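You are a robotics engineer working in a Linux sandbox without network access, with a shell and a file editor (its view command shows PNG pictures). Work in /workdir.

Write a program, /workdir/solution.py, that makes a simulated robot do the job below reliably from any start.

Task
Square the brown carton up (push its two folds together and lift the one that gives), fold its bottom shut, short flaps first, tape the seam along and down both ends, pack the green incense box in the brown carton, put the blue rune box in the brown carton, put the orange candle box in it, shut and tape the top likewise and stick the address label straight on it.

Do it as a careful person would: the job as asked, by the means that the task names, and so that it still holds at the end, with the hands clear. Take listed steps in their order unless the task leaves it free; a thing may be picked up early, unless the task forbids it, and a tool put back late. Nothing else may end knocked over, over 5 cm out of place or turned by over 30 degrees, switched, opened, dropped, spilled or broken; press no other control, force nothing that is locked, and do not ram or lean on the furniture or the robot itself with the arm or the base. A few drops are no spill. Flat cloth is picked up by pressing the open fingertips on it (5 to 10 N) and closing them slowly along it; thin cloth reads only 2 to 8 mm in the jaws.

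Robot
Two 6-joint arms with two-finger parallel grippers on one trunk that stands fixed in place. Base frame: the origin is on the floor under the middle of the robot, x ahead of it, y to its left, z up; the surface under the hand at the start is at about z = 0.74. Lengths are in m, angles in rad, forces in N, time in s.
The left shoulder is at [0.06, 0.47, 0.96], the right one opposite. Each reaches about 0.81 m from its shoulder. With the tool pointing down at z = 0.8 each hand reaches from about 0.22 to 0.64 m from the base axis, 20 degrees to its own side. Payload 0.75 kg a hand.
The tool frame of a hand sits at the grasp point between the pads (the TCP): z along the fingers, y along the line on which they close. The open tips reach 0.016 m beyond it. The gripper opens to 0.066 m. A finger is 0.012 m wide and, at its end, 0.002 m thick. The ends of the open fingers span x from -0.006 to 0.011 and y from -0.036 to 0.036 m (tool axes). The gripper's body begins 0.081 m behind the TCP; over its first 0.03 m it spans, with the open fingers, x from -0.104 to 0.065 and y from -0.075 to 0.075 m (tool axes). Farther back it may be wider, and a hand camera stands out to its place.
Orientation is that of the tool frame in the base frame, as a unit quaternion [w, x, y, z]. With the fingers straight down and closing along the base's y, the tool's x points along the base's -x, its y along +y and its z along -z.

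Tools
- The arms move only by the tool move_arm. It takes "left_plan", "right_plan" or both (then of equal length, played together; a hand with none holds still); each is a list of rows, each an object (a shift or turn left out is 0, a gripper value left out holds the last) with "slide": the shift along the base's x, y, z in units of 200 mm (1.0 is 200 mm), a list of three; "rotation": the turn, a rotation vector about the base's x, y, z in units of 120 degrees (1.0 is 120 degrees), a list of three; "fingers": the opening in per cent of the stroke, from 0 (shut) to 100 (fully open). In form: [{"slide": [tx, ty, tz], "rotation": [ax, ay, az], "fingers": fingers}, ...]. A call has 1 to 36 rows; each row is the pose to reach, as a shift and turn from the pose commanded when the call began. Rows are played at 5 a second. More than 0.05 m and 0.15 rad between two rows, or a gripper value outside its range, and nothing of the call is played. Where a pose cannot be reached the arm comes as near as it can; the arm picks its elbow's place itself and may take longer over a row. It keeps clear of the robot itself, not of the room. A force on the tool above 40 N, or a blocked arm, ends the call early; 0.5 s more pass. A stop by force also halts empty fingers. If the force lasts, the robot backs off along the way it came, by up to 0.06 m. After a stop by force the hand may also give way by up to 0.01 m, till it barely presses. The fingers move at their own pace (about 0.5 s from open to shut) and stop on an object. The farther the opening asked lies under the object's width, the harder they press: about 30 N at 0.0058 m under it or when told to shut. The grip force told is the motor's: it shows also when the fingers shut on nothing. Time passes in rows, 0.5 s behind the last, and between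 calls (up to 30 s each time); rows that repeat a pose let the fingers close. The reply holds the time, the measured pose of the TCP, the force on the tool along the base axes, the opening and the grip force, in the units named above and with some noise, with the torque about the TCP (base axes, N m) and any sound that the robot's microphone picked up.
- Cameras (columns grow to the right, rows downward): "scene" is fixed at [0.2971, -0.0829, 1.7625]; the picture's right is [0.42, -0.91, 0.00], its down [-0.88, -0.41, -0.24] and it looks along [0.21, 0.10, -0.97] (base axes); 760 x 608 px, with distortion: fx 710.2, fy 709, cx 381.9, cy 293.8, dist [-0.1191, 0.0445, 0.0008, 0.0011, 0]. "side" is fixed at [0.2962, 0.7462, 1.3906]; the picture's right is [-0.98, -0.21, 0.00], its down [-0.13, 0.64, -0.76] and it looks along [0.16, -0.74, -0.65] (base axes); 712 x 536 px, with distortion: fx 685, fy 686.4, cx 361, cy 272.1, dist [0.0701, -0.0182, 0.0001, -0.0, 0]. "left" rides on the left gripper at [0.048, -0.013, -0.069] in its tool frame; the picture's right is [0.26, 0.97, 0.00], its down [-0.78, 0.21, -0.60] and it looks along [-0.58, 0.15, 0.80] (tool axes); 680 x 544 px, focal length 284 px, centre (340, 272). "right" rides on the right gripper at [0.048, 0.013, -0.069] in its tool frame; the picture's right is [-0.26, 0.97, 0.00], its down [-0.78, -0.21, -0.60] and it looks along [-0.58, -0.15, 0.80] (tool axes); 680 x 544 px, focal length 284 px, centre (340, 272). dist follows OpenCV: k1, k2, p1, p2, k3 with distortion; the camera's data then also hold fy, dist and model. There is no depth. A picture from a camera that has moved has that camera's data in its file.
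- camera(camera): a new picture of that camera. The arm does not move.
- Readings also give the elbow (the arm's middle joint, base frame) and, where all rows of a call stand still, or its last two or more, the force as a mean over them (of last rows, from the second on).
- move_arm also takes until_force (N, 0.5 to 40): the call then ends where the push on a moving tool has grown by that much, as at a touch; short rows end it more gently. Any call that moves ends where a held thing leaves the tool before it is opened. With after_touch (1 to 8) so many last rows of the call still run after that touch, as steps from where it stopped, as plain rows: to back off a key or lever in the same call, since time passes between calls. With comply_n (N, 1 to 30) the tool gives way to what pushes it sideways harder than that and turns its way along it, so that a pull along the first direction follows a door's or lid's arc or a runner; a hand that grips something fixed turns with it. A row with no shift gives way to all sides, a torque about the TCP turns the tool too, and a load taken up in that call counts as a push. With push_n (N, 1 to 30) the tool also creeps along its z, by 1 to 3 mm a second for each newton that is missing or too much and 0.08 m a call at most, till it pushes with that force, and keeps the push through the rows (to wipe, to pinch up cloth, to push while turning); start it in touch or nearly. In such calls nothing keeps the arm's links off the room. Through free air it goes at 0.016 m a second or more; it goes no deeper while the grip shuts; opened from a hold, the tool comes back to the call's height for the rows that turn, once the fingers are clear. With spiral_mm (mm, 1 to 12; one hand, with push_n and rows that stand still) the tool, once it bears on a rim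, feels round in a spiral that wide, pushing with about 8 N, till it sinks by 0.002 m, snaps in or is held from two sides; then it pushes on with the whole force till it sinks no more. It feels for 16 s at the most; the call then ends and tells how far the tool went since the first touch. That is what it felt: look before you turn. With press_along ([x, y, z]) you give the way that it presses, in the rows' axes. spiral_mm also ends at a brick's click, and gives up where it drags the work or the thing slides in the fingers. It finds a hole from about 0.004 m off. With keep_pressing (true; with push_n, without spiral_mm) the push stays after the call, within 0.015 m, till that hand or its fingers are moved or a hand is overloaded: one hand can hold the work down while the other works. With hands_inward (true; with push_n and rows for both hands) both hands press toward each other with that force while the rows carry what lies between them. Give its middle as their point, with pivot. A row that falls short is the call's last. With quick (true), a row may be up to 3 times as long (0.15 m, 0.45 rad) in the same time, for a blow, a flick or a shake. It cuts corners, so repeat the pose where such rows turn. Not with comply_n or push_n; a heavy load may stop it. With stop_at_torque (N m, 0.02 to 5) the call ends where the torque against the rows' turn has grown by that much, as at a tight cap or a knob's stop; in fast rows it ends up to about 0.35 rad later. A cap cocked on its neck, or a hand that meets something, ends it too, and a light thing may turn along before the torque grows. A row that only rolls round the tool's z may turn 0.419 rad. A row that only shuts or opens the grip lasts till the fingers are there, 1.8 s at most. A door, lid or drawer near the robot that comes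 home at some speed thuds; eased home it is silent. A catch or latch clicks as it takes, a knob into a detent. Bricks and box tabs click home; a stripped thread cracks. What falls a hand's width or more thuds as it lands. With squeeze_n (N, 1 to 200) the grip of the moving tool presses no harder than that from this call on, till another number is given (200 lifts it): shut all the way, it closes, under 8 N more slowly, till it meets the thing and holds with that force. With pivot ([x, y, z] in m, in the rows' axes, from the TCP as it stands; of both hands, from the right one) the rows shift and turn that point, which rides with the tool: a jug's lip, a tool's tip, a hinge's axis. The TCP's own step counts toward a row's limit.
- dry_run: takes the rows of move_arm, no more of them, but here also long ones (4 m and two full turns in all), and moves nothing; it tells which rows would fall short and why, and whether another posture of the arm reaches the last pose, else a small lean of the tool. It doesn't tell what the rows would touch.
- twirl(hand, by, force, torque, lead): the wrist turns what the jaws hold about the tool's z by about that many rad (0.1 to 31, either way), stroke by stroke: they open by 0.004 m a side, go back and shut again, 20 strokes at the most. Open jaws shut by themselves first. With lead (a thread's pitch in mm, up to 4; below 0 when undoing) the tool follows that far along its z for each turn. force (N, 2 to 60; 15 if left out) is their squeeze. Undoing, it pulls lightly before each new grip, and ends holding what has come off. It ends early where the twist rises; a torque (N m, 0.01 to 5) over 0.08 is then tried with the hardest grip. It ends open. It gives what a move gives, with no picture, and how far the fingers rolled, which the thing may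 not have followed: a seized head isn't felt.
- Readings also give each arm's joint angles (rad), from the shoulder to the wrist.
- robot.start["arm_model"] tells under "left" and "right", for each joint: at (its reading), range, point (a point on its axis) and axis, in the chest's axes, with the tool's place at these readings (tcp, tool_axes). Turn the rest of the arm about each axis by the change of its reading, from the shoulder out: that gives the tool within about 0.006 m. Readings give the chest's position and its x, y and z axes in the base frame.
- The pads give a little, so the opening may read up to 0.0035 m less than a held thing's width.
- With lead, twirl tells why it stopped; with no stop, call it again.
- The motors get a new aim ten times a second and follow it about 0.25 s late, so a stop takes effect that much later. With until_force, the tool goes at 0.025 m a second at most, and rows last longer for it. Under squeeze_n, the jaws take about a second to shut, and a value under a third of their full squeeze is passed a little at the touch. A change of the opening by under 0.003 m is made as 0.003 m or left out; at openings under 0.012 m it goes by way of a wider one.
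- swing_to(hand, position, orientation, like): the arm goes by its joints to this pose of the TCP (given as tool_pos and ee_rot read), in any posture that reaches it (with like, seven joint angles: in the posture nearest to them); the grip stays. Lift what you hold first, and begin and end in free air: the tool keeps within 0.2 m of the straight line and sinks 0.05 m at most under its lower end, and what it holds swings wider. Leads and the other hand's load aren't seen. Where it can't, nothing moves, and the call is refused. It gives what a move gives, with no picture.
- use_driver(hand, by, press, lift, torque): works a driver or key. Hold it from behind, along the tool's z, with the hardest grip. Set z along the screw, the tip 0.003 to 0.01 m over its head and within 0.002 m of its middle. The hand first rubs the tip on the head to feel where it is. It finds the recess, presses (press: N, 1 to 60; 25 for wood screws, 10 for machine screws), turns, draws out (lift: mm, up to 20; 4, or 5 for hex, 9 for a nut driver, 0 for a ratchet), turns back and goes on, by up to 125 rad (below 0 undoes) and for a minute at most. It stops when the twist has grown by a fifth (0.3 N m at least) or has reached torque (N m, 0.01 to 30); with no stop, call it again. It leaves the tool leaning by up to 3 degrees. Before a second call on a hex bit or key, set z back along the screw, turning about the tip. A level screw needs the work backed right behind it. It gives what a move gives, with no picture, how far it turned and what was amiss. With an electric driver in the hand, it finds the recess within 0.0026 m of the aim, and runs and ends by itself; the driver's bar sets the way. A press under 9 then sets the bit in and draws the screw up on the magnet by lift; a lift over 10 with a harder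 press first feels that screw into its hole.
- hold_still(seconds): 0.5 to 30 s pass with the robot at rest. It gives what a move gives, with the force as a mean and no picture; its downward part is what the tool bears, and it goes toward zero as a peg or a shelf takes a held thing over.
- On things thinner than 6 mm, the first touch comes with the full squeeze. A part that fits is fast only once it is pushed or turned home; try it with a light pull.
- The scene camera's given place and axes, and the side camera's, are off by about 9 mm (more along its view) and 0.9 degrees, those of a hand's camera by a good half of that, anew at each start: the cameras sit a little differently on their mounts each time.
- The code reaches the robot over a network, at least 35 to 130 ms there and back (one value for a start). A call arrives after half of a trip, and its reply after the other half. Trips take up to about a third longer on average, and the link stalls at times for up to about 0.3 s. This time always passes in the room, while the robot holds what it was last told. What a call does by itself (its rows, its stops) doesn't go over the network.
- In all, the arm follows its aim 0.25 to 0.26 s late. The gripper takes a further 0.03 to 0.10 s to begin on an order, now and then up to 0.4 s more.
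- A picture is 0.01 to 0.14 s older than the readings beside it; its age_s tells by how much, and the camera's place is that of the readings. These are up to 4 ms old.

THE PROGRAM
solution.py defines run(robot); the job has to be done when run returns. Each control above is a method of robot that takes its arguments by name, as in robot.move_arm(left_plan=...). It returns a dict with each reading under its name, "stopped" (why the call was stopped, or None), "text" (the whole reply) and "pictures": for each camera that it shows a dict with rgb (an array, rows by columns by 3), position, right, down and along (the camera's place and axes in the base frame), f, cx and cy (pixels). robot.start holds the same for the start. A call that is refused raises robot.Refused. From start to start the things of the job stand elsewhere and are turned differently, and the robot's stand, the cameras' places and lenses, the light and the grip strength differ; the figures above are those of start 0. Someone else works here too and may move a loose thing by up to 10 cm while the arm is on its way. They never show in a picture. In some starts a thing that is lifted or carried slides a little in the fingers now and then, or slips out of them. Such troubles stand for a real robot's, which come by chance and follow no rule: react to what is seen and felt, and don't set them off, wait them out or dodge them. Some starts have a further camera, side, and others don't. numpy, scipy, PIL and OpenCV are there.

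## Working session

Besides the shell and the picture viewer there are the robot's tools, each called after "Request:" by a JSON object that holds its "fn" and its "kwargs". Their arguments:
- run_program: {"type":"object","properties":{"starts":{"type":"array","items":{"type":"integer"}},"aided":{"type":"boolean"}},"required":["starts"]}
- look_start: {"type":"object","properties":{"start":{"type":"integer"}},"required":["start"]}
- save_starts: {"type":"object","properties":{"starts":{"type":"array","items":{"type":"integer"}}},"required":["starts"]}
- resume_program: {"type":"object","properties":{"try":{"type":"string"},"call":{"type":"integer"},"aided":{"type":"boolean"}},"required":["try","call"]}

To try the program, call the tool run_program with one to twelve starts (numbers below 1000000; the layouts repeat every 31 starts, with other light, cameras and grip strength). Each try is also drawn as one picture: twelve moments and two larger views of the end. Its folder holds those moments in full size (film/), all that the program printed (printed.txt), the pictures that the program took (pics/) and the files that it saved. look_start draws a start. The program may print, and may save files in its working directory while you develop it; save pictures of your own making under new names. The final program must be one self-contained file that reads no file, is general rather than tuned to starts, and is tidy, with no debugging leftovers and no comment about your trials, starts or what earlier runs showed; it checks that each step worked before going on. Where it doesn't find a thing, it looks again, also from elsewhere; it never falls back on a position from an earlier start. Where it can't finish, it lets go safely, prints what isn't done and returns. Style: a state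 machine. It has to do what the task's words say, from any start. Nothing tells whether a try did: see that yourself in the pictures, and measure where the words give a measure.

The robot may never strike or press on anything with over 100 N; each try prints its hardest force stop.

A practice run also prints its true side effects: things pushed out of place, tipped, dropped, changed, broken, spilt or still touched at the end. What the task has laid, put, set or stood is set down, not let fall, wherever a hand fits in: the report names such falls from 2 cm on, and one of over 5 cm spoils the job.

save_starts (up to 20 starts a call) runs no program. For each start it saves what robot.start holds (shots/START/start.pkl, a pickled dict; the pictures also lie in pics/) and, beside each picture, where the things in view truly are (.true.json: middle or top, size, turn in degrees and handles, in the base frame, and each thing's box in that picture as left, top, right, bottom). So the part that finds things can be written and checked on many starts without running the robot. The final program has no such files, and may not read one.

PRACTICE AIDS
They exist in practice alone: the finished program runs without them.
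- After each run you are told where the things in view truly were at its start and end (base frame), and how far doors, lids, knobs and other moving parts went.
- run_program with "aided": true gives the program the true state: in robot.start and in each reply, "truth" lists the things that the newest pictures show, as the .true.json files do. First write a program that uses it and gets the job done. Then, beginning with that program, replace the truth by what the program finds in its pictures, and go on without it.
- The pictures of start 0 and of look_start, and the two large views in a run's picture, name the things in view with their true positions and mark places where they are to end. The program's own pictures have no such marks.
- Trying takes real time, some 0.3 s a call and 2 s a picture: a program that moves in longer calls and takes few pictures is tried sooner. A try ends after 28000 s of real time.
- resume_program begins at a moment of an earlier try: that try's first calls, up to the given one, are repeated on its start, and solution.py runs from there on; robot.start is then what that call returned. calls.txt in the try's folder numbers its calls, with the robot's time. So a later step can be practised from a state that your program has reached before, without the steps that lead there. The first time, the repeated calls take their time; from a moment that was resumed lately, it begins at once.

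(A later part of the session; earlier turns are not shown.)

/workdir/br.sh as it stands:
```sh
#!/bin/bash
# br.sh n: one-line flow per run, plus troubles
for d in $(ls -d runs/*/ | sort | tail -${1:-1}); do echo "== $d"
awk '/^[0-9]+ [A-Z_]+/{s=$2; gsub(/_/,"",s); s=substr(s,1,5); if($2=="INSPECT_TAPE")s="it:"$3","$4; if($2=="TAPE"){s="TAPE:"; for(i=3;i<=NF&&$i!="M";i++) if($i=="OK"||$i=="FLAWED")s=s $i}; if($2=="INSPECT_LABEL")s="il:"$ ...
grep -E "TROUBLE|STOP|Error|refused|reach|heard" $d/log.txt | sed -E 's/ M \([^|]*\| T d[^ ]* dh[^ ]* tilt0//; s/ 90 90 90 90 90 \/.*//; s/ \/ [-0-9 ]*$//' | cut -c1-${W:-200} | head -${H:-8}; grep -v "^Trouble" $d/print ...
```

Request:
{"fn": "run_program", "kwargs": {"starts": [241,245,246,247,257,258,264], "aided": true}}

```text
start 241: the program ran to its end; ended at 1344 s after 777 calls; force stops 0; side effects: none; picture: runs/123_start241/film.png
truly, at the start (base frame, m): brown carton middle [0.414, 0.057, 0.742], turned -80.0 degrees; green incense box middle [0.584, 0.325, 0.762], turned 87.0 degrees; brown carton inside top [0.37, 0.049, 0.818], turned -80.0 degrees; blue rune box middle [0.45, -0.325, 0.765], turned -97.0 degrees; orange candle box middle [0.551, -0.314, 0.774], turned -86.0 degrees; address label middle [0.45, 0.34, 0.824], turned 84.0 degrees; brown carton back bottom flap middle [0.353, -0.107, 0.751], turned to 0.0 degrees (shut 90.0, open 0.0); brown carton back wall middle [0.441, -0.091, 0.751], turned to 178.0 degrees (shut 90.0, open 0.0); brown carton left bottom flap middle [0.325, 0.076, 0.748], turned to 0.0 degrees (shut 90.0, open 0.0); brown carton left wall middle [0.408, 0.091, 0.748], turned to 2.0 degrees (shut 90.0, open 0.0); brown carton front bottom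 flap middle [0.327, 0.041, 0.742], turned to 0.0 degrees (shut 90.0, open 0.0); label feeder middle [0.424, 0.343, 0.786], turned 84.0 degrees; brown carton back top flap middle [0.528, -0.075, 0.751], turned to 0.0 degrees (shut 90.0, open 0.0); brown carton left top flap middle [0.492, 0.106, 0.748], turned to 0.0 degrees (shut 90.0, open 0.0); brown carton front top flap middle [0.502, 0.072, 0.742], turned to 0.0 degrees (shut 90.0, open 0.0); order board middle [0.485, 0.336, 0.744], turned 84.0 degrees
truly, at the end (base frame, m): brown carton middle [0.437, 0.078, 0.792], turned -16.0 degrees; green incense box middle [0.412, -0.041, 0.76], turned 163.0 degrees; brown carton inside top [0.417, 0.004, 0.748], turned -16.0 degrees; blue rune box middle [0.466, 0.012, 0.763], turned -16.0 degrees; orange candle box middle [0.379, 0.04, 0.772], turned 74.0 degrees; address label middle [0.426, 0.024, 0.845], turned 76.0 degrees; brown carton left top flap middle [0.346, 0.024, 0.839], turned to 89.9 degrees (shut 90.0, open 0.0); brown carton left wall middle [0.309, 0.034, 0.792], turned to 89.8 degrees (shut 90.0, open 0.0); brown carton back top flap middle [0.407, -0.034, 0.843], turned to 89.9 degrees (shut 90.0, open 0.0); brown carton back wall middle [0.396, -0.07, 0.792], turned to 90.2 degrees (shut 90.0, open 0.0); label feeder middle [0.425, 0.343, 0.786], turned 84.0 degrees; brown carton front top flap middle [0.427, 0.041, 0.843], turned to 90.2 degrees (shut 90.0, open 0.0); brown carton left bottom flap middle [0.346, 0.024, 0.745], turned to 89.7 degrees (shut 90.0, open 0.0); brown carton back bottom flap middle [0.407, -0.034, 0.742], turned to 90.0 degrees (shut 90.0, open 0.0); brown carton right top flap middle [0.488, -0.016, 0.839], turned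 to 89.9 degrees (shut 90.0, open 0.0); brown carton front bottom flap middle [0.427, 0.041, 0.742], turned to 90.0 degrees (shut 90.0, open 0.0)
truly, parts that move: brown carton back bottom flap turns from 90 (shut) to 0 (open) degrees: 0 at the start, -1.4 to 90.3 on the way, 90 at the end; brown carton back wall turns from 90 (shut) to 0 (open) degrees: 178 at the start, 70.7 to 178 on the way, 90.2 at the end; brown carton left bottom flap turns from 90 (shut) to 0 (open) degrees: 0 at the start, -22.8 to 90.5 on the way, 89.7 at the end; brown carton left wall turns from 90 (shut) to 0 (open) degrees: 2 at the start, 2 to 109.3 on the way, 89.8 at the end; brown carton front bottom flap turns from 90 (shut) to 0 (open) degrees: 0 at the start, -1.5 to 90.3 on the way, 90 at the end; brown carton back top flap turns from 90 (shut) to 0 (open) degrees: 0 at the start, -41.1 to 90.3 on the way, 89.9 at the end; brown carton left top flap turns from 90 (shut) to 0 (open) degrees: 0 at the start, -41.7 to 95.6 on the way, 89.9 at the end; brown carton front top flap turns from 90 (shut) to 0 (open) degrees: 0 at the start, -37.9 to 90.3 on the way, 90.2 at the end
Trouble as I tried to pick a box up: the orange candle box is not where it was
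The job is done.

start 245: the program ran to its end; ended at 1632 s after 875 calls; force stops 0; side effects: none; picture: runs/123_start245/film.png
truly, at the start (base frame, m): green incense box middle [0.309, 0.33, 0.762], turned -88.0 degrees; brown carton inside top [0.326, -0.002, 0.818], turned -6.0 degrees; blue rune box middle [0.309, -0.597, 0.765], turned -5.0 degrees; orange candle box middle [0.294, -0.497, 0.774], turned 6.0 degrees; address label middle [0.444, 0.329, 0.824], turned -91.0 degrees; red tape gun middle [0.44, -0.478, 0.778], turned 100.0 degrees; tape gun board middle [0.379, -0.477, 0.744], turned 0.0 degrees; brown carton left top flap middle [0.306, 0.13, 0.748], turned to 0.0 degrees (shut 90.0, open 0.0); brown carton left wall middle [0.296, 0.046, 0.748], turned to 2.0 degrees (shut 90.0, open 0.0); brown carton front top flap middle [0.341, 0.13, 0.742], turned to 0.0 degrees (shut 90.0, open 0.0); brown carton back bottom flap middle [0.47, -0.063, 0.751], turned to 0.0 degrees (shut 90.0, open 0.0); brown carton right bottom flap middle [0.506, -0.063, 0.744], turned to -0.0 degrees (shut 90.0, open 0.0); brown carton left bottom flap middle [0.287, -0.039, 0.748], turned to 0.0 degrees (shut 90.0, open 0.0); brown carton front bottom flap middle [0.321, -0.046, 0.742], turned to 0.0 degrees (shut 90.0, open 0.0); brown carton back top flap middle [0.49, 0.114, 0.751], turned to 0.0 degrees (shut 90.0, open 0.0); brown carton back wall middle [0.48, 0.025, 0.751], turned to 178.0 degrees (shut 90.0, open 0.0)
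truly, at the end (base frame, m): brown carton middle [0.54, -0.042, 0.792], turned -55.0 degrees; green incense box middle [0.446, -0.123, 0.76], turned 124.0 degrees; brown carton inside top [0.477, -0.086, 0.748], turned -55.0 degrees; blue rune box middle [0.52, -0.106, 0.763], turned 124.0 degrees; orange candle box middle [0.468, -0.035, 0.772], turned -146.0 degrees; address label middle [0.494, -0.068, 0.845], turned -145.0 degrees; brown carton back wall middle [0.414, -0.131, 0.792], turned to 90.1 degrees (shut 90.0, open 0.0); brown carton back top flap middle [0.445, -0.109, 0.843], turned to 89.9 degrees (shut 90.0, open 0.0); order board middle [0.409, 0.329, 0.744], turned -91.0 degrees; brown carton left top flap middle [0.435, -0.026, 0.839], turned to 89.9 degrees (shut 90.0, open 0.0); label feeder middle [0.47, 0.328, 0.786], turned -91.0 degrees; brown carton left wall middle [0.413, 0.005, 0.792], turned to 89.9 degrees (shut 90.0, open 0.0); brown carton right top flap middle [0.519, -0.147, 0.839], turned to 89.9 degrees (shut 90.0, open 0.0); brown carton back bottom flap middle [0.445, -0.109, 0.742], turned to 90.0 degrees (shut 90.0, open 0.0); red tape gun middle [0.432, -0.457, 0.778], turned 98.0 degrees; brown carton front top flap middle [0.509, -0.064, 0.843], turned to 90.2 degrees (shut 90.0, open 0.0)
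truly, parts that move: brown carton left top flap turns from 90 (shut) to 0 (open) degrees: 0 at the start, -41.9 to 97.4 on the way, 89.9 at the end; brown carton left wall turns from 90 (shut) to 0 (open) degrees: 2 at the start, 2 to 109.6 on the way, 89.9 at the end; brown carton front top flap turns from 90 (shut) to 0 (open) degrees: 0 at the start, -36.5 to 90.3 on the way, 90.2 at the end; brown carton back bottom flap turns from 90 (shut) to 0 (open) degrees: 0 at the start, -1.2 to 90.3 on the way, 90 at the end; brown carton right bottom flap turns from 90 (shut) to 0 (open) degrees: -0 at the start, -23.4 to 97.9 on the way, 89.7 at the end; brown carton left bottom flap turns from 90 (shut) to 0 (open) degrees: 0 at the start, -22.2 to 93.7 on the way, 89.7 at the end; brown carton front bottom flap turns from 90 (shut) to 0 (open) degrees: 0 at the start, -0.6 to 90.3 on the way, 90 at the end; brown carton back top flap turns from 90 (shut) to 0 (open) degrees: 0 at the start, -41.2 to 90.3 on the way, 89.9 at the end
Trouble as I tried to fold the long flaps: the left hand has missed its flap
The job is done.

start 246: the program ran to its end; ended at 1315 s after 712 calls; force stops 0; side effects: none; picture: runs/123_start246/film.png
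truly, at the start (base frame, m): brown carton middle [0.412, 0.091, 0.742], turned -95.0 degrees; green incense box middle [0.365, 0.335, 0.762], turned -87.0 degrees; brown carton inside top [0.367, 0.095, 0.818], turned -95.0 degrees; blue rune box middle [0.394, -0.486, 0.765], turned -19.0 degrees; orange candle box middle [0.404, -0.385, 0.774], turned -8.0 degrees; address label middle [0.5, 0.335, 0.824], turned -90.0 degrees; brown carton back bottom flap middle [0.311, -0.051, 0.751], turned to 0.0 degrees (shut 90.0, open 0.0); brown carton back wall middle [0.4, -0.058, 0.751], turned to 178.0 degrees (shut 90.0, open 0.0); brown carton left bottom flap middle [0.33, 0.133, 0.748], turned to 0.0 degrees (shut 90.0, open 0.0); brown carton back top flap middle [0.488, -0.065, 0.751], turned to 0.0 degrees (shut 90.0, open 0.0); brown carton left wall middle [0.415, 0.126, 0.748], turned to 2.0 degrees (shut 90.0, open 0.0); label feeder middle [0.526, 0.335, 0.786], turned -90.0 degrees; brown carton front bottom flap middle [0.323, 0.098, 0.742], turned to 0.0 degrees (shut 90.0, open 0.0); order board middle [0.465, 0.335, 0.744], turned -90.0 degrees; brown carton left top flap middle [0.499, 0.119, 0.748], turned to 0.0 degrees (shut 90.0, open 0.0); brown carton front top flap middle [0.5, 0.084, 0.742], turned to 0.0 degrees (shut 90.0, open 0.0)
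truly, at the end (base frame, m): brown carton middle [0.546, -0.022, 0.792], turned -56.0 degrees; green incense box middle [0.453, -0.1, 0.76], turned -57.0 degrees; brown carton inside top [0.482, -0.065, 0.748], turned -56.0 degrees; blue rune box middle [0.527, -0.09, 0.763], turned 125.0 degrees; orange candle box middle [0.475, -0.013, 0.772], turned 34.0 degrees; address label middle [0.507, -0.046, 0.845], turned -146.0 degrees; brown carton back wall middle [0.419, -0.109, 0.792], turned to 90.2 degrees (shut 90.0, open 0.0); brown carton back top flap middle [0.45, -0.088, 0.843], turned to 89.8 degrees (shut 90.0, open 0.0); brown carton left wall middle [0.419, 0.027, 0.792], turned to 89.8 degrees (shut 90.0, open 0.0); brown carton left top flap middle [0.441, -0.005, 0.839], turned to 89.8 degrees (shut 90.0, open 0.0); brown carton right top flap middle [0.524, -0.127, 0.839], turned to 89.8 degrees (shut 90.0, open 0.0); brown carton back bottom flap middle [0.45, -0.088, 0.742], turned to 90.0 degrees (shut 90.0, open 0.0); order board middle [0.465, 0.335, 0.744], turned -90.0 degrees; brown carton front top flap middle [0.514, -0.044, 0.843], turned to 90.1 degrees (shut 90.0, open 0.0); label feeder middle [0.527, 0.335, 0.786], turned -90.0 degrees; brown carton right wall middle [0.545, -0.158, 0.792], turned to 89.8 degrees (shut 90.0, open 0.0)
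truly, parts that move: brown carton back bottom flap turns from 90 (shut) to 0 (open) degrees: 0 at the start, -1.4 to 90.3 on the way, 90 at the end; brown carton back wall turns from 90 (shut) to 0 (open) degrees: 178 at the start, 71 to 178 on the way, 90.2 at the end; brown carton left bottom flap turns from 90 (shut) to 0 (open) degrees: 0 at the start, -21.5 to 90 on the way, 89.7 at the end; brown carton back top flap turns from 90 (shut) to 0 (open) degrees: 0 at the start, -40.8 to 90.3 on the way, 89.8 at the end; brown carton left wall turns from 90 (shut) to 0 (open) degrees: 2 at the start, 2 to 109 on the way, 89.8 at the end; brown carton front bottom flap turns from 90 (shut) to 0 (open) degrees: 0 at the start, -1.5 to 90.3 on the way, 90 at the end; brown carton left top flap turns from 90 (shut) to 0 (open) degrees: 0 at the start, -41.3 to 92.9 on the way, 89.8 at the end; brown carton front top flap turns from 90 (shut) to 0 (open) degrees: 0 at the start, -37 to 90.1 on the way, 90.1 at the end
The job is done.

start 247: the program ran to its end; ended at 1285 s after 699 calls; force stops 0; side effects: none; picture: runs/123_start247/film.png
truly, at the start (base frame, m): brown carton middle [0.465, 0.085, 0.742], turned -90.0 degrees; green incense box middle [0.416, 0.453, 0.762], turned -174.0 degrees; brown carton inside top [0.42, 0.085, 0.818], turned -90.0 degrees; blue rune box middle [0.686, -0.469, 0.765], turned 99.0 degrees; orange candle box middle [0.593, -0.508, 0.774], turned 110.0 degrees; address label middle [0.423, 0.318, 0.824], turned -177.0 degrees; brown carton left bottom flap middle [0.38, 0.12, 0.748], turned to 0.0 degrees (shut 90.0, open 0.0); brown carton front bottom flap middle [0.376, 0.085, 0.742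], turned to 0.0 degrees (shut 90.0, open 0.0); label feeder middle [0.424, 0.292, 0.786], turned -177.0 degrees; brown carton left wall middle [0.465, 0.12, 0.748], turned to 2.0 degrees (shut 90.0, open 0.0); brown carton back bottom flap middle [0.376, -0.065, 0.751], turned to 0.0 degrees (shut 90.0, open 0.0); brown carton back wall middle [0.465, -0.065, 0.751], turned to 178.0 degrees (shut 90.0, open 0.0); order board middle [0.421, 0.353, 0.744], turned -177.0 degrees; brown carton left top flap middle [0.55, 0.12, 0.748], turned to 0.0 degrees (shut 90.0, open 0.0)
truly, at the end (base frame, m): brown carton middle [0.539, -0.047, 0.792], turned -57.0 degrees; green incense box middle [0.433, -0.108, 0.76], turned 122.0 degrees; brown carton inside top [0.475, -0.089, 0.748], turned -57.0 degrees; blue rune box middle [0.513, -0.113, 0.763], turned 123.0 degrees; orange candle box middle [0.468, -0.04, 0.772], turned -148.0 degrees; address label middle [0.493, -0.073, 0.846], turned -147.0 degrees; brown carton back wall middle [0.41, -0.131, 0.792], turned to 90.1 degrees (shut 90.0, open 0.0); brown carton back top flap middle [0.442, -0.11, 0.843], turned to 89.8 degrees (shut 90.0, open 0.0); label feeder middle [0.424, 0.292, 0.786], turned -177.0 degrees; brown carton left top flap middle [0.434, -0.027, 0.839], turned to 89.7 degrees (shut 90.0, open 0.0); order board middle [0.421, 0.353, 0.744], turned -177.0 degrees; brown carton left wall middle [0.413, 0.004, 0.792], turned to 89.9 degrees (shut 90.0, open 0.0); brown carton right top flap middle [0.515, -0.15, 0.839], turned to 89.7 degrees (shut 90.0, open 0.0); brown carton back bottom flap middle [0.442, -0.11, 0.742], turned to 90.0 degrees (shut 90.0, open 0.0); brown carton front top flap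 middle [0.507, -0.068, 0.843], turned to 90.0 degrees (shut 90.0, open 0.0); brown carton left bottom flap middle [0.434, -0.027, 0.745], turned to 89.7 degrees (shut 90.0, open 0.0)
truly, parts that move: brown carton left bottom flap turns from 90 (shut) to 0 (open) degrees: 0 at the start, -22.4 to 92.4 on the way, 89.7 at the end; brown carton front bottom flap turns from 90 (shut) to 0 (open) degrees: 0 at the start, -1.5 to 90.3 on the way, 90 at the end; brown carton left wall turns from 90 (shut) to 0 (open) degrees: 2 at the start, 2 to 109.3 on the way, 89.9 at the end; brown carton back bottom flap turns from 90 (shut) to 0 (open) degrees: 0 at the start, -1.4 to 90.2 on the way, 90 at the end; brown carton back wall turns from 90 (shut) to 0 (open) degrees: 178 at the start, 70.7 to 178 on the way, 90.1 at the end; brown carton left top flap turns from 90 (shut) to 0 (open) degrees: 0 at the start, -42 to 96.5 on the way, 89.7 at the end; brown carton front top flap turns from 90 (shut) to 0 (open) degrees: 0 at the start, -38 to 90.1 on the way, 90 at the end; brown carton back top flap turns from 90 (shut) to 0 (open) degrees: 0 at the start, -39.6 to 90.3 on the way, 89.8 at the end
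Trouble as I tried to press the long flaps in: the carton is not as expected
The job is done.

start 257: the program ran to its end; ended at 1313 s after 707 calls; force stops 0; side effects: none; picture: runs/123_start257/film.png
truly, at the start (base frame, m): green incense box middle [0.534, 0.221, 0.762], turned 1.0 degrees; brown carton inside top [0.396, 0.04, 0.818], turned -79.0 degrees; blue rune box middle [0.595, -0.504, 0.765], turned 80.0 degrees; orange candle box middle [0.494, -0.509, 0.774], turned 91.0 degrees; address label middle [0.539, 0.356, 0.824], turned -2.0 degrees; brown carton left bottom flap middle [0.35, 0.066, 0.748], turned to 0.0 degrees (shut 90.0, open 0.0); brown carton front bottom flap middle [0.353, 0.031, 0.742], turned to 0.0 degrees (shut 90.0, open 0.0); brown carton left wall middle [0.433, 0.083, 0.748], turned to 2.0 degrees (shut 90.0, open 0.0); brown carton left top flap middle [0.517, 0.099, 0.748], turned to 0.0 degrees (shut 90.0, open 0.0); brown carton front top flap middle [0.527, 0.066, 0.742], turned to 0.0 degrees (shut 90.0, open 0.0); brown carton back bottom flap middle [0.382, -0.116, 0.751], turned to 0.0 degrees (shut 90.0, open 0.0); brown carton right bottom flap middle [0.393, -0.15, 0.744], turned to -0.0 degrees (shut 90.0, open 0.0); brown carton back wall middle [0.469, -0.099, 0.751], turned to 178.0 degrees (shut 90.0, open 0.0); brown carton right wall middle [0.476, -0.133, 0.744], turned to 2.0 degrees (shut 90.0, open 0.0); brown carton back top flap middle [0.556, -0.081, 0.751], turned to 0.0 degrees (shut 90.0, open 0.0); red tape gun middle [0.489, -0.362, 0.778], turned -175.0 degrees
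truly, at the end (base frame, m): brown carton middle [0.533, -0.05, 0.792], turned -58.0 degrees; green incense box middle [0.431, -0.111, 0.76], turned -62.0 degrees; brown carton inside top [0.469, -0.091, 0.748], turned -58.0 degrees; blue rune box middle [0.51, -0.118, 0.763], turned 123.0 degrees; orange candle box middle [0.463, -0.041, 0.772], turned -59.0 degrees; address label middle [0.451, -0.108, 0.845], turned -148.0 degrees; brown carton back wall middle [0.404, -0.133, 0.792], turned to 90.3 degrees (shut 90.0, open 0.0); brown carton back top flap middle [0.436, -0.113, 0.843], turned to 90.0 degrees (shut 90.0, open 0.0); brown carton left top flap middle [0.429, -0.029, 0.839], turned to 89.8 degrees (shut 90.0, open 0.0); brown carton right top flap middle [0.508, -0.154, 0.839], turned to 89.8 degrees (shut 90.0, open 0.0); brown carton left wall middle [0.409, 0.003, 0.792], turned to 89.7 degrees (shut 90.0, open 0.0); brown carton back bottom flap middle [0.436, -0.113, 0.742], turned to 90.0 degrees (shut 90.0, open 0.0); red tape gun middle [0.482, -0.362, 0.778], turned -175.0 degrees; brown carton front top flap middle [0.501, -0.071, 0.843], turned to 90.1 degrees (shut 90.0, open 0.0); brown carton left bottom flap middle [0.429, -0.029, 0.745], turned to 89.7 degrees (shut 90.0, open 0.0); brown carton right wall middle [0.529, -0.186, 0.792], turned to 89.7 degrees (shut 90.0, open 0.0)
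truly, parts that move: brown carton left bottom flap turns from 90 (shut) to 0 (open) degrees: 0 at the start, -21.2 to 93 on the way, 89.7 at the end; brown carton front bottom flap turns from 90 (shut) to 0 (open) degrees: 0 at the start, -1.6 to 90.3 on the way, 90 at the end; brown carton left wall turns from 90 (shut) to 0 (open) degrees: 2 at the start, 2 to 109.8 on the way, 89.7 at the end; brown carton left top flap turns from 90 (shut) to 0 (open) degrees: 0 at the start, -41.4 to 92.9 on the way, 89.8 at the end; brown carton front top flap turns from 90 (shut) to 0 (open) degrees: 0 at the start, -39.1 to 90.2 on the way, 90.1 at the end; brown carton back bottom flap turns from 90 (shut) to 0 (open) degrees: 0 at the start, -1.4 to 90.3 on the way, 90 at the end; brown carton right bottom flap turns from 90 (shut) to 0 (open) degrees: -0 at the start, -20.8 to 97.6 on the way, 89.7 at the end; brown carton back wall turns from 90 (shut) to 0 (open) degrees: 178 at the start, 70.2 to 178 on the way, 90.3 at the end
Trouble as I tried to pick a box up: the green incense box is not where it was
The job is done.

start 258: the program ran to its end; ended at 1299 s after 702 calls; force stops 0; side effects: none; picture: runs/123_start258/film.png
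truly, at the start (base frame, m): brown carton middle [0.385, -0.016, 0.742], turned -86.0 degrees; green incense box middle [0.378, 0.273, 0.762], turned -71.0 degrees; brown carton inside top [0.341, -0.019, 0.818], turned -86.0 degrees; blue rune box middle [0.34, -0.569, 0.765], turned -4.0 degrees; orange candle box middle [0.323, -0.469, 0.774], turned 7.0 degrees; address label middle [0.508, 0.309, 0.824], turned -74.0 degrees; red tape gun middle [0.468, -0.447, 0.778], turned 101.0 degrees; tape gun board middle [0.407, -0.448, 0.744], turned 1.0 degrees; brown carton right top flap middle [0.482, -0.195, 0.744], turned to -0.0 degrees (shut 90.0, open 0.0); brown carton left bottom flap middle [0.298, 0.014, 0.748], turned to 0.0 degrees (shut 90.0, open 0.0); brown carton right wall middle [0.398, -0.2, 0.744], turned to 2.0 degrees (shut 90.0, open 0.0); brown carton back top flap middle [0.484, -0.159, 0.751], turned to 0.0 degrees (shut 90.0, open 0.0); brown carton front bottom flap middle [0.297, -0.022, 0.742], turned to 0.0 degrees (shut 90.0, open 0.0); brown carton left wall middle [0.383, 0.019, 0.748], turned to 2.0 degrees (shut 90.0, open 0.0); brown carton back wall middle [0.395, -0.165, 0.751], turned to 178.0 degrees (shut 90.0, open 0.0); brown carton back bottom flap middle [0.307, -0.171, 0.751], turned to 0.0 degrees (shut 90.0, open 0.0)
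truly, at the end (base frame, m): brown carton middle [0.536, -0.048, 0.792], turned -56.0 degrees; green incense box middle [0.445, -0.127, 0.76], turned -57.0 degrees; brown carton inside top [0.472, -0.091, 0.748], turned -56.0 degrees; orange candle box middle [0.465, -0.04, 0.772], turned -146.0 degrees; address label middle [0.491, -0.074, 0.845], turned -146.0 degrees; brown carton back wall middle [0.409, -0.134, 0.792], turned to 90.1 degrees (shut 90.0, open 0.0); brown carton back top flap middle [0.44, -0.113, 0.843], turned to 89.8 degrees (shut 90.0, open 0.0); brown carton left top flap middle [0.431, -0.03, 0.839], turned to 89.8 degrees (shut 90.0, open 0.0); brown carton right top flap middle [0.514, -0.152, 0.839], turned to 89.8 degrees (shut 90.0, open 0.0); brown carton left wall middle [0.409, 0.001, 0.792], turned to 89.9 degrees (shut 90.0, open 0.0); brown carton back bottom flap middle [0.44, -0.113, 0.742], turned to 90.0 degrees (shut 90.0, open 0.0); brown carton front top flap middle [0.504, -0.069, 0.843], turned to 90.1 degrees (shut 90.0, open 0.0); order board middle [0.474, 0.3, 0.744], turned -74.0 degrees; tape gun board middle [0.407, -0.448, 0.744], turned 1.0 degrees; brown carton left bottom flap middle [0.431, -0.03, 0.745], turned to 89.7 degrees (shut 90.0, open 0.0); brown carton right wall middle [0.535, -0.184, 0.792], turned to 89.9 degrees (shut 90.0, open 0.0)
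truly, parts that move: brown carton right top flap turns from 90 (shut) to 0 (open) degrees: -0 at the start, -41.8 to 96.7 on the way, 89.8 at the end; brown carton left bottom flap turns from 90 (shut) to 0 (open) degrees: 0 at the start, -21.7 to 90 on the way, 89.7 at the end; brown carton right wall turns from 90 (shut) to 0 (open) degrees: 2 at the start, 2 to 109.2 on the way, 89.9 at the end; brown carton back top flap turns from 90 (shut) to 0 (open) degrees: 0 at the start, -40.4 to 90.3 on the way, 89.8 at the end; brown carton front bottom flap turns from 90 (shut) to 0 (open) degrees: 0 at the start, -1.5 to 90.3 on the way, 90 at the end; brown carton left wall turns from 90 (shut) to 0 (open) degrees: 2 at the start, 2 to 109.2 on the way, 89.9 at the end; brown carton back wall turns from 90 (shut) to 0 (open) degrees: 178 at the start, 70.8 to 178 on the way, 90.1 at the end; brown carton back bottom flap turns from 90 (shut) to 0 (open) degrees: 0 at the start, -1.5 to 90.3 on the way, 90 at the end
The job is done.

start 264: the program ran to its end; ended at 1286 s after 736 calls; force stops 0; side effects: none; picture: runs/123_start264/film.png
truly, at the start (base frame, m): green incense box middle [0.34, 0.31, 0.762], turned 7.0 degrees; brown carton inside top [0.32, 0.135, 0.818], turned -90.0 degrees; blue rune box middle [0.558, -0.458, 0.765], turned 77.0 degrees; orange candle box middle [0.456, -0.46, 0.774], turned 88.0 degrees; address label middle [0.332, 0.445, 0.824], turned 4.0 degrees; brown carton back wall middle [0.365, -0.015, 0.751], turned to 178.0 degrees (shut 90.0, open 0.0); brown carton back bottom flap middle [0.276, -0.015, 0.751], turned to 0.0 degrees (shut 90.0, open 0.0); brown carton back top flap middle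 [0.454, -0.015, 0.751], turned to 0.0 degrees (shut 90.0, open 0.0); brown carton left wall middle [0.365, 0.17, 0.748], turned to 2.0 degrees (shut 90.0, open 0.0); brown carton left bottom flap middle [0.28, 0.17, 0.748], turned to 0.0 degrees (shut 90.0, open 0.0); brown carton left top flap middle [0.45, 0.17, 0.748], turned to 0.0 degrees (shut 90.0, open 0.0); brown carton front bottom flap middle [0.276, 0.135, 0.742], turned to 0.0 degrees (shut 90.0, open 0.0); red tape gun middle [0.457, -0.313, 0.778], turned -178.0 degrees; brown carton front top flap middle [0.454, 0.135, 0.742], turned to 0.0 degrees (shut 90.0, open 0.0); order board middle [0.334, 0.41, 0.744], turned 4.0 degrees; label feeder middle [0.33, 0.471, 0.786], turned 3.0 degrees
truly, at the end (base frame, m): brown carton middle [0.531, -0.044, 0.792], turned -55.0 degrees; green incense box middle [0.438, -0.122, 0.76], turned -54.0 degrees; blue rune box middle [0.512, -0.11, 0.763], turned 124.0 degrees; orange candle box middle [0.461, -0.04, 0.772], turned 125.0 degrees; address label middle [0.449, -0.101, 0.845], turned -144.0 degrees; brown carton back wall middle [0.406, -0.133, 0.792], turned to 90.3 degrees (shut 90.0, open 0.0); brown carton back top flap middle [0.437, -0.111, 0.843], turned to 90.1 degrees (shut 90.0, open 0.0); red tape gun middle [0.462, -0.309, 0.778], turned -175.0 degrees; brown carton left top flap middle [0.427, -0.028, 0.839], turned to 89.8 degrees (shut 90.0, open 0.0); order board middle [0.334, 0.41, 0.744], turned 4.0 degrees; label feeder middle [0.33, 0.471, 0.786], turned 4.0 degrees; brown carton right top flap middle [0.511, -0.149, 0.839], turned to 89.8 degrees (shut 90.0, open 0.0); brown carton left wall middle [0.405, 0.003, 0.792], turned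 to 89.7 degrees (shut 90.0, open 0.0); brown carton back bottom flap middle [0.437, -0.111, 0.742], turned to 90.0 degrees (shut 90.0, open 0.0); brown carton front top flap middle [0.5, -0.066, 0.843], turned to 90.1 degrees (shut 90.0, open 0.0); tape gun board middle [0.448, -0.373, 0.744], turned 82.0 degrees
truly, parts that move: brown carton back wall turns from 90 (shut) to 0 (open) degrees: 178 at the start, 69.4 to 178 on the way, 90.3 at the end; brown carton back bottom flap turns from 90 (shut) to 0 (open) degrees: 0 at the start, -1.4 to 90.3 on the way, 90 at the end; brown carton back top flap turns from 90 (shut) to 0 (open) degrees: 0 at the start, -40.2 to 90.3 on the way, 90.1 at the end; brown carton left wall turns from 90 (shut) to 0 (open) degrees: 2 at the start, 2 to 110.6 on the way, 89.7 at the end; brown carton left bottom flap turns from 90 (shut) to 0 (open) degrees: 0 at the start, -22.8 to 92.1 on the way, 89.7 at the end; brown carton left top flap turns from 90 (shut) to 0 (open) degrees: 0 at the start, -41.1 to 96.7 on the way, 89.8 at the end; brown carton front bottom flap turns from 90 (shut) to 0 (open) degrees: 0 at the start, -1.5 to 90.3 on the way, 90 at the end; brown carton front top flap turns from 90 (shut) to 0 (open) degrees: 0 at the start, -38 to 90.3 on the way, 90.1 at the end
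The job is done.
```

```bash
cd /workdir && ./br.sh 7 | grep -v "swing_to was refused"
```

```text
== runs/123_start241/
SURVE LINEU SQUAR STAND TRUEU BEND SHORT LONGF CREAS TURN TAKEG TAPE:OK it:##0.63,##0.57 PUTGU TURN TIPOV STAND SPREA SPREA PICK STOW PICK STOW PICK!478 RECOV PICK STOW SHORT LONGF CREAS TURN TAKEG TAPE:OK it:##0.57,##0.65 PUTGU TURN PEEL STICK il:True addre(-3,-22,53)2 M1.9 
478 PICK TROUBLE #486 the orange candle box is not where it was ['pick', 'come_to', 'confirm'] last0.06 90 -42 -42 -41 -38
The job is done.
== runs/123_start245/
SURVE LINEU LINEU LINEU LINEU SQUAR STAND TRUEU BEND SHORT SHORT LONGF!228 RECOV TURN LONGF CREAS TURN TAKEG TAPE:FLAWED it:#.....##-0.01,##0.65 TAPE:OK it:##0.60,##0.67 PUTGU TURN TIPOV STAND SPREA SPREA PICK STOW PICK STOW PICK STOW SHORT LONGF CREAS TURN TAKEG TAPE:OK it:##0.50,##0.62 PUTGU PEEL STICK il:True addre(5,-25,53)0 M-0.6 
228 LONG_FLAPS TROUBLE #256 the left hand has missed its flap ['fold_long_flaps', 'take'] cf0.74 last0.74 92 86 89 61 1
The job is done.
== runs/123_start246/
SURVE LINEU SQUAR STAND TRUEU BEND SHORT LONGF CREAS TURN TAKEG TAPE:OK it:##0.61,##0.58 PUTGU TURN TIPOV STAND SPREA SPREA PICK STOW PICK STOW PICK STOW SHORT LONGF CREAS TURN TAKEG TAPE:OK it:##0.63,##0.61 PUTGU PEEL STICK il:True addre(2,-32,53)-0 M-0.3 
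The job is done.
== runs/123_start247/
SURVE LINEU SQUAR STAND BEND SHORT LONGF CREAS!176 RECOV TURN TAKEG TAPE:OK it:##0.56,##0.49 PUTGU TURN TIPOV STAND SPREA SPREA PICK STOW PICK STOW PICK STOW SHORT LONGF CREAS TURN TAKEG TAPE:OK it:##0.56,##0.56 PUTGU PEEL STICK il:True addre(3,-24,54)-0 M-0.4 
176 CREASE TROUBLE #189 the carton is not as expected ['crease_long_flaps', 'watch'] cf0.96 last0.44 M (420,12,866) h95 90 87 87 45 45 | T d(5,-4,-0) dh-10.5 tilt2 90 86 86 44 44
The job is done.
== runs/123_start257/
SURVE SQUAR STAND BEND SHORT SHORT LONGF CREAS TURN TAKEG TAPE:OK it:##0.61,##0.51 PUTGU TURN TIPOV STAND SPREA SPREA PICK!382 RECOV PICK STOW PICK STOW PICK STOW SHORT LONGF CREAS TURN TAKEG TAPE:OK it:##0.62,##0.56 PUTGU PEEL STICK il:True addre(-4,24,53)-0 M-0.5 
382 PICK TROUBLE #390 the green incense box is not where it was ['pick', 'come_to', 'confirm'] last0.00 90 -41 -41 -38 -39
The job is done.
== runs/123_start258/
SURVE LINEU SQUAR STAND BEND SHORT SHORT LONGF CREAS TURN TAKEG TAPE:OK it:##0.59,##0.57 PUTGU TURN TIPOV STAND SPREA SPREA PICK STOW PICK STOW PICK STOW SHORT LONGF CREAS TURN TAKEG TAPE:OK it:##0.47,##0.58 PUTGU PEEL STICK il:True addre(4,-25,53)-0 M0.0 
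The job is done.
== runs/123_start264/
SURVE LINEU SQUAR STAND TRUEU BEND SHORT LONGF CREAS TURN TAKEG TAPE:OK it:##0.65,##0.61 PUTGU TURN TIPOV STAND SPREA SPREA PICK STOW PICK STOW PICK STOW SHORT LONGF CREAS CREAS TURN TAKEG TAPE:OK it:##0.58,##0.60 PUTGU PEEL STICK il:True addre(1,23,53)1 M1.2 
The job is done.
```

```bash
cd /workdir; ls; wc -l p/*.py; cat mk.sh; cat p/a_math.py
```

```text
__pycache__
an1.py
an10.py
an11.py
an12.py
an2.py
an3.py
an4.py
an5.py
an6.py
an7.py
an8.py
an9.py
br.sh
ck.py
core.py
crop.py
e1.py
ed.py
ex
fl.sh
last.sh
lib.py
mk.sh
mosaic.py
off.py
old
p
par.sh
pics
rd.py
res.sh
runs
sent.py
shots
show.sh
sl.sh
sm.sh
solution.py
src
start0
t1.py
t10.py
t11.py
t12.py
t13.py
t14.py
t15.py
t16.py
t17.py
t18.py
t19.py
t2.py
t20.py
t21.py
t22.py
t23.py
t24.py
t25.py
t26.py
t27.py
t28.py
t29.py
t3.py
t30.py
t31.py
t32.py
t33.py
t4.py
t40.py
t41.py
t42.py
t43.py
t44.py
t45.py
t46.py
t47.py
t48.py
t5.py
t50.py
t51.py
t52.py
t53.py
t54.py
t55.py
t56.py
t57.py
t58.py
t59.py
t6.py
t60.py
t61.py
t62.py
t63.py
t64.py
t65.py
t7.py
t8.py
t8b.py
t9.py
v
   241 p/a_math.py
   247 p/b_things.py
   297 p/c_sight.py
   258 p/d_motion.py
   138 p/e_plan.py
   319 p/f_cell.py
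   444 p/g_carton.py
   359 p/h_tape.py
   269 p/i_pack.py
   220 p/j_job.py
   116 p/z_dbg.py
  2908 total
#!/bin/bash
cat p/[a-y]_*.py p/z_dbg.py "$@" > solution.py; python3 -m py_compile solution.py
"""Erect a carton, tape it, pack three boxes, shut it and label it, with two soft arms."""

import itertools
import math
import re
from collections import Counter
from enum import Enum
from functools import partial

import cv2
import numpy as np
from scipy.spatial.distance import cdist
from scipy.spatial.transform import Rotation

X, Y, Z = np.eye(3)
rad, deg = math.radians, math.degrees


class Trouble(Exception):
    """A step did not turn out as it should."""


class NoWay(Trouble):
    """No way was found to do a step; nothing has moved."""


# ------------------------------------------------------------------ geometry

def vec(*numbers):
    return np.array(numbers, float)


def norm(v):
    return float(np.linalg.norm(v))


def unit(v):
    return v / np.maximum(np.linalg.norm(v, axis=-1, keepdims=True), 1e-12)


def wrap(angle, period=2 * math.pi):
    return (angle + period / 2) % period - period / 2


def ramp(start, end, step):
    """Values from start (left out) to end, at most a step apart."""
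    return np.linspace(start, end, max(1, math.ceil(abs(end - start) / step)) + 1)[1:]


def rv(v):
    """Rotation matrix of a rotation vector."""
    return cv2.Rodrigues(np.array(v, float))[0]


def lg(R):
    """Rotation vector of a rotation matrix."""
    w = vec(R[2, 1] - R[1, 2], R[0, 2] - R[2, 0], R[1, 0] - R[0, 1]) / 2
    s, c = norm(w), (R[0, 0] + R[1, 1] + R[2, 2] - 1) / 2
    if c < -0.9:
        return Rotation.from_matrix(R).as_rotvec()
    return w if s < 1e-9 else w * (math.atan2(s, c) / s)


def spin(axis, angle):
    """Rotation matrix, or matrices, about a coordinate axis."""
    i, j, R = (axis + 1) % 3, (axis + 2) % 3, np.zeros(np.shape(angle) + (3, 3))
    c, s = np.cos(angle), np.sin(angle)
    R[..., axis, axis], R[..., i, i], R[..., j, j], R[..., j, i], R[..., i, j] = 1, c, c, s, -s
    return R


def Rx(angle):
    return spin(0, angle)


def Ry(angle):
    return spin(1, angle)


def Rz(angle):
    return spin(2, angle)


def from_quat(q):
    return Rotation.from_quat(np.roll(q, -1)).as_matrix()


def to_quat(R):
    return np.roll(Rotation.from_matrix(R).as_quat(), 1).tolist()


class Pose:
    """A rigid frame; `@` chains frames or maps points."""

    def __init__(self, p=(0, 0, 0), R=None):
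        self.p = np.array(p, float)
        self.R = np.eye(3) if R is None else R

    def __matmul__(self, other):
        if isinstance(other, Pose):
            return Pose(self.p + self.R @ other.p, self.R @ other.R)
        return np.asarray(other, float) @ self.R.T + self.p

    def inv(self):
        return Pose(-self.R.T @ self.p, self.R.T)

    def moved(self, shift):
        return Pose(self.p + shift, self.R)

    def backed(self, distance):
        return self.moved(-self.R[:, 2] * distance)

    def toward(self, other, t):
        return Pose(self.p + (other.p - self.p) * t, rv(lg(other.R @ self.R.T) * t) @ self.R)

    def gap(self, other):
        return norm(other.p - self.p), norm(lg(other.R @ self.R.T))

    @property
    def yaw(self):
        return math.atan2(self.R[1, 0], self.R[0, 0])


def flat_pose(x, y, yaw, z=0.0):
    return Pose((x, y, z), Rz(yaw))


def aim(heading, lean, roll=0.0):
    """Tool axes (angles in degrees): fingers down, leant so that they point towards the heading."""
    return Rz(rad(heading)) @ Ry(rad(180 - lean)) @ Rz(rad(roll))


class Guess:
    """Numbers to be estimated: what is expected, how far off that may be (0: fixed) and the best value so far."""

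    def __init__(self, expected, spread):
        self.expected, self.spread = np.array(expected, float), np.array(spread, float)
        self.value = self.expected.copy()

    @property
    def pose(self):
        return Pose(self.value[:3], rv(self.value[3:]))


# ------------------------------------------------------------------ arm model

UPPER_ARM, FOREARM, HAND_LENGTH, ELBOW_BEND = 0.30594, 0.3, 0.1997, 0.1974
LIMITS = np.array([[-3.054, 3.054], [-1.815, 1.2217], [0.035, 3.107],
                   [-3.054, 3.054], [-1.8326, 2.199], [-3.054, 3.054]])
RANGE = np.array([[-1.2, 1.75], [-0.7, 1.2], [0.47, 2.9],          # the part of the limits that plans may use
                  [-3.0, 3.0], [-1.79, 2.15], [-3.0, 3.0]])
STRAIGHT_WRIST = 0.2                                                # tool paths keep the wrist bent by more than this
STIFFNESS = vec(78, 340, 320, 48, 110, 25)
STROKE = 0.066
TIP, FORE_CORNER, REAR_CORNER = vec(0.003, 0, 0.016), vec(-0.003, 0, 0.016), vec(0.0095, 0, 0.016)

# The hand as balls (x, y, z, radius; tool frame). A finger's y counts from its pad.
FINGER_BALLS = np.array([(x, r, z, r) for z, r, across in (
    (13.5, 2.5, (-1, 7)), (5, 3.5, (-3.5, 9)), (-5, 5, (-6, 10)), (-17, 7.5, (-8, 11)), (-33, 10.5, (-11, 12)),
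    (-52, 14, (-14, 14)), (-72, 15, (-8, 8))) for x in across]) / 1000
HAND_BALLS = np.array([(0, y, -97, 18) for y in (-60, -30, 0, 30, 60)] + [
    (53, 0, -83, 17), (32, 0, -97, 12), (-82, 0, -118, 28), (-45, 0, -118, 18), (0, 0, -125, 32), (0, 0, -162, 31),
    (0, 0, -200, 37)]) / 1000
FINGERTIPS = 20         # so many of an arm's first balls make up the fingers' free ends


class Limb:
    """The geometry of the left arm (side 1) or the right one (side -1)."""

    def __init__(self, side):
        self.side, self.mounting = side, Guess(np.zeros(3), (0.004, 0.0025, 0.0025))

    @property
    def shoulder(self):
        return vec(0.06, 0.47 * self.side, 0.96) + self.mounting.value

    def chain(self, q):
        """For one posture or many: the tool's pose, the elbow, the wrist and the joints' axes."""
        m = -self.side
        R = Rz(m * q[..., 0]) @ Ry(q[..., 1] + ELBOW_BEND)
        elbow, pitch = self.shoulder + R[..., 2] * UPPER_ARM, R[..., 1]
        R = R @ Ry(q[..., 2] - ELBOW_BEND)
        wrist, fore = elbow + R[..., 2] * FOREARM, R[..., 2]
        R = R @ Rz(m * q[..., 3])
        nod = R[..., 1]
        R = R @ Ry(q[..., 4]) @ Rz(m * q[..., 5])
        return Pose(wrist + R[..., 2] * HAND_LENGTH, R), elbow, wrist, (m * Z, pitch, pitch, m * fore, nod, m * R[..., 2])

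    def fk(self, q):
        return self.chain(q)[0]

    def jacobian(self, q):
        tool, elbow, wrist, axes = self.chain(q)
        points = np.array([self.shoulder] * 2 + [elbow] + [wrist] * 3)
        return tool, np.vstack([np.cross(axes, tool.p - points).T, np.transpose(axes)])

    def ik(self, poses, bend):
        """Postures for these poses with the wrist bent one way (1) or the other (-1); too far gives a straight elbow."""
        m, R = -self.side, np.array([pose.R for pose in poses])
        w = np.array([pose.p for pose in poses]) - R[..., 2] * HAND_LENGTH - self.shoulder
        c = ((w * w).sum(-1) - UPPER_ARM ** 2 - FOREARM ** 2) / (2 * UPPER_ARM * FOREARM)
        waist, elbow = np.arctan2(w[:, 1], w[:, 0]), np.arccos(np.clip(c, -1, 1))
        lift = (np.arctan2(np.hypot(w[:, 0], w[:, 1]), w[:, 2])
                - np.arctan2(FOREARM * np.sin(elbow), UPPER_ARM + FOREARM * np.cos(elbow)))
        M = bend * np.swapaxes(Rz(waist) @ Ry(lift + elbow), 1, 2) @ R
        return np.column_stack([m * waist, lift - ELBOW_BEND, elbow + ELBOW_BEND - np.maximum(c - 1, 0),
                                m * np.arctan2(M[:, 1, 2], M[:, 0, 2]), bend * np.arccos(np.clip(bend * M[:, 2, 2], -1, 1)),
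                                m * np.arctan2(M[:, 2, 1], -M[:, 2, 0])])

    def sag_and_friction(self, q):
        """How far a joint's command has to lead its reading: against gravity, and against friction."""
        tool, elbow, wrist, axes = self.chain(q)
        base, along = self.shoulder, tool.R[:, 2]
        links = [(0.8, base + (elbow - base) * 0.7), (0.32, elbow + (wrist - elbow) * 0.35),
                 (0.41, elbow + (wrist - elbow) * 0.8), (0.1, wrist + along * 0.04),
                 (0.55, wrist + along * 0.1 - tool.R[:, 0] * 0.01)]
        torque, mass, moment = np.zeros(6), 0.0, np.zeros(3)
        for j, pivot in zip(range(5, 0, -1), (wrist, wrist, wrist, elbow, base)):
            mass, moment = mass + links[j - 1][0], moment + links[j - 1][0] * links[j - 1][1]
            lever = moment - mass * pivot
            torque[j] = 9.81 * (lever[0] * axes[j][1] - lever[1] * axes[j][0])
        sag = vec(0, -1.85, 0.9, 0, -1.0, 0) - vec(0, 2.85, 2.9, 16, 7, 0) * torque
        return sag * 1e-3, vec(4.9, 4.0 + 1.2 * abs(torque[1]), 8.5, 4.3, 3.2, 7.5) * 1e-3

    def cover(self, postures, opening, held=None):
        """Middles (posture, ball, 3) and radii of the balls that cover the arm and what it holds."""
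        fingers = [(FINGER_BALLS + vec(0, opening / 2, 0, 0)) * vec(1, side, 1, 1) for side in (1, -1)]
        own = np.vstack([np.stack(fingers, 1).reshape(-1, 4), HAND_BALLS] + ([] if held is None else [held]))
        tool, elbow, wrist, _ = self.chain(postures)
        links = [wrist + (elbow - wrist) * t for t in np.linspace(0.15, 1, 7)]
        links += [elbow + (self.shoulder - elbow) * t for t in (0.2, 0.4, 0.6)]
        middles = np.concatenate([tool.p[:, None] + own[:, :3] @ np.swapaxes(tool.R, 1, 2), np.stack(links, 1)], 1)
        return middles, np.r_[own[:, 3], 0.04, 0.04, 0.034, 0.03, 0.03, 0.035, 0.05, 0.05, 0.05, 0.05]


def ease(postures):
    """How far a run of postures stays from what an arm cannot do (rad); below 0 it cannot follow it."""
    if len(postures) > 1 and np.abs(np.diff(postures, axis=0)).max() > 2.5:
        return -1.0
    return float(min((postures - RANGE[:, 0]).min(), (RANGE[:, 1] - postures).min(),
                     np.abs(postures[:, 4]).min() - STRAIGHT_WRIST))
```

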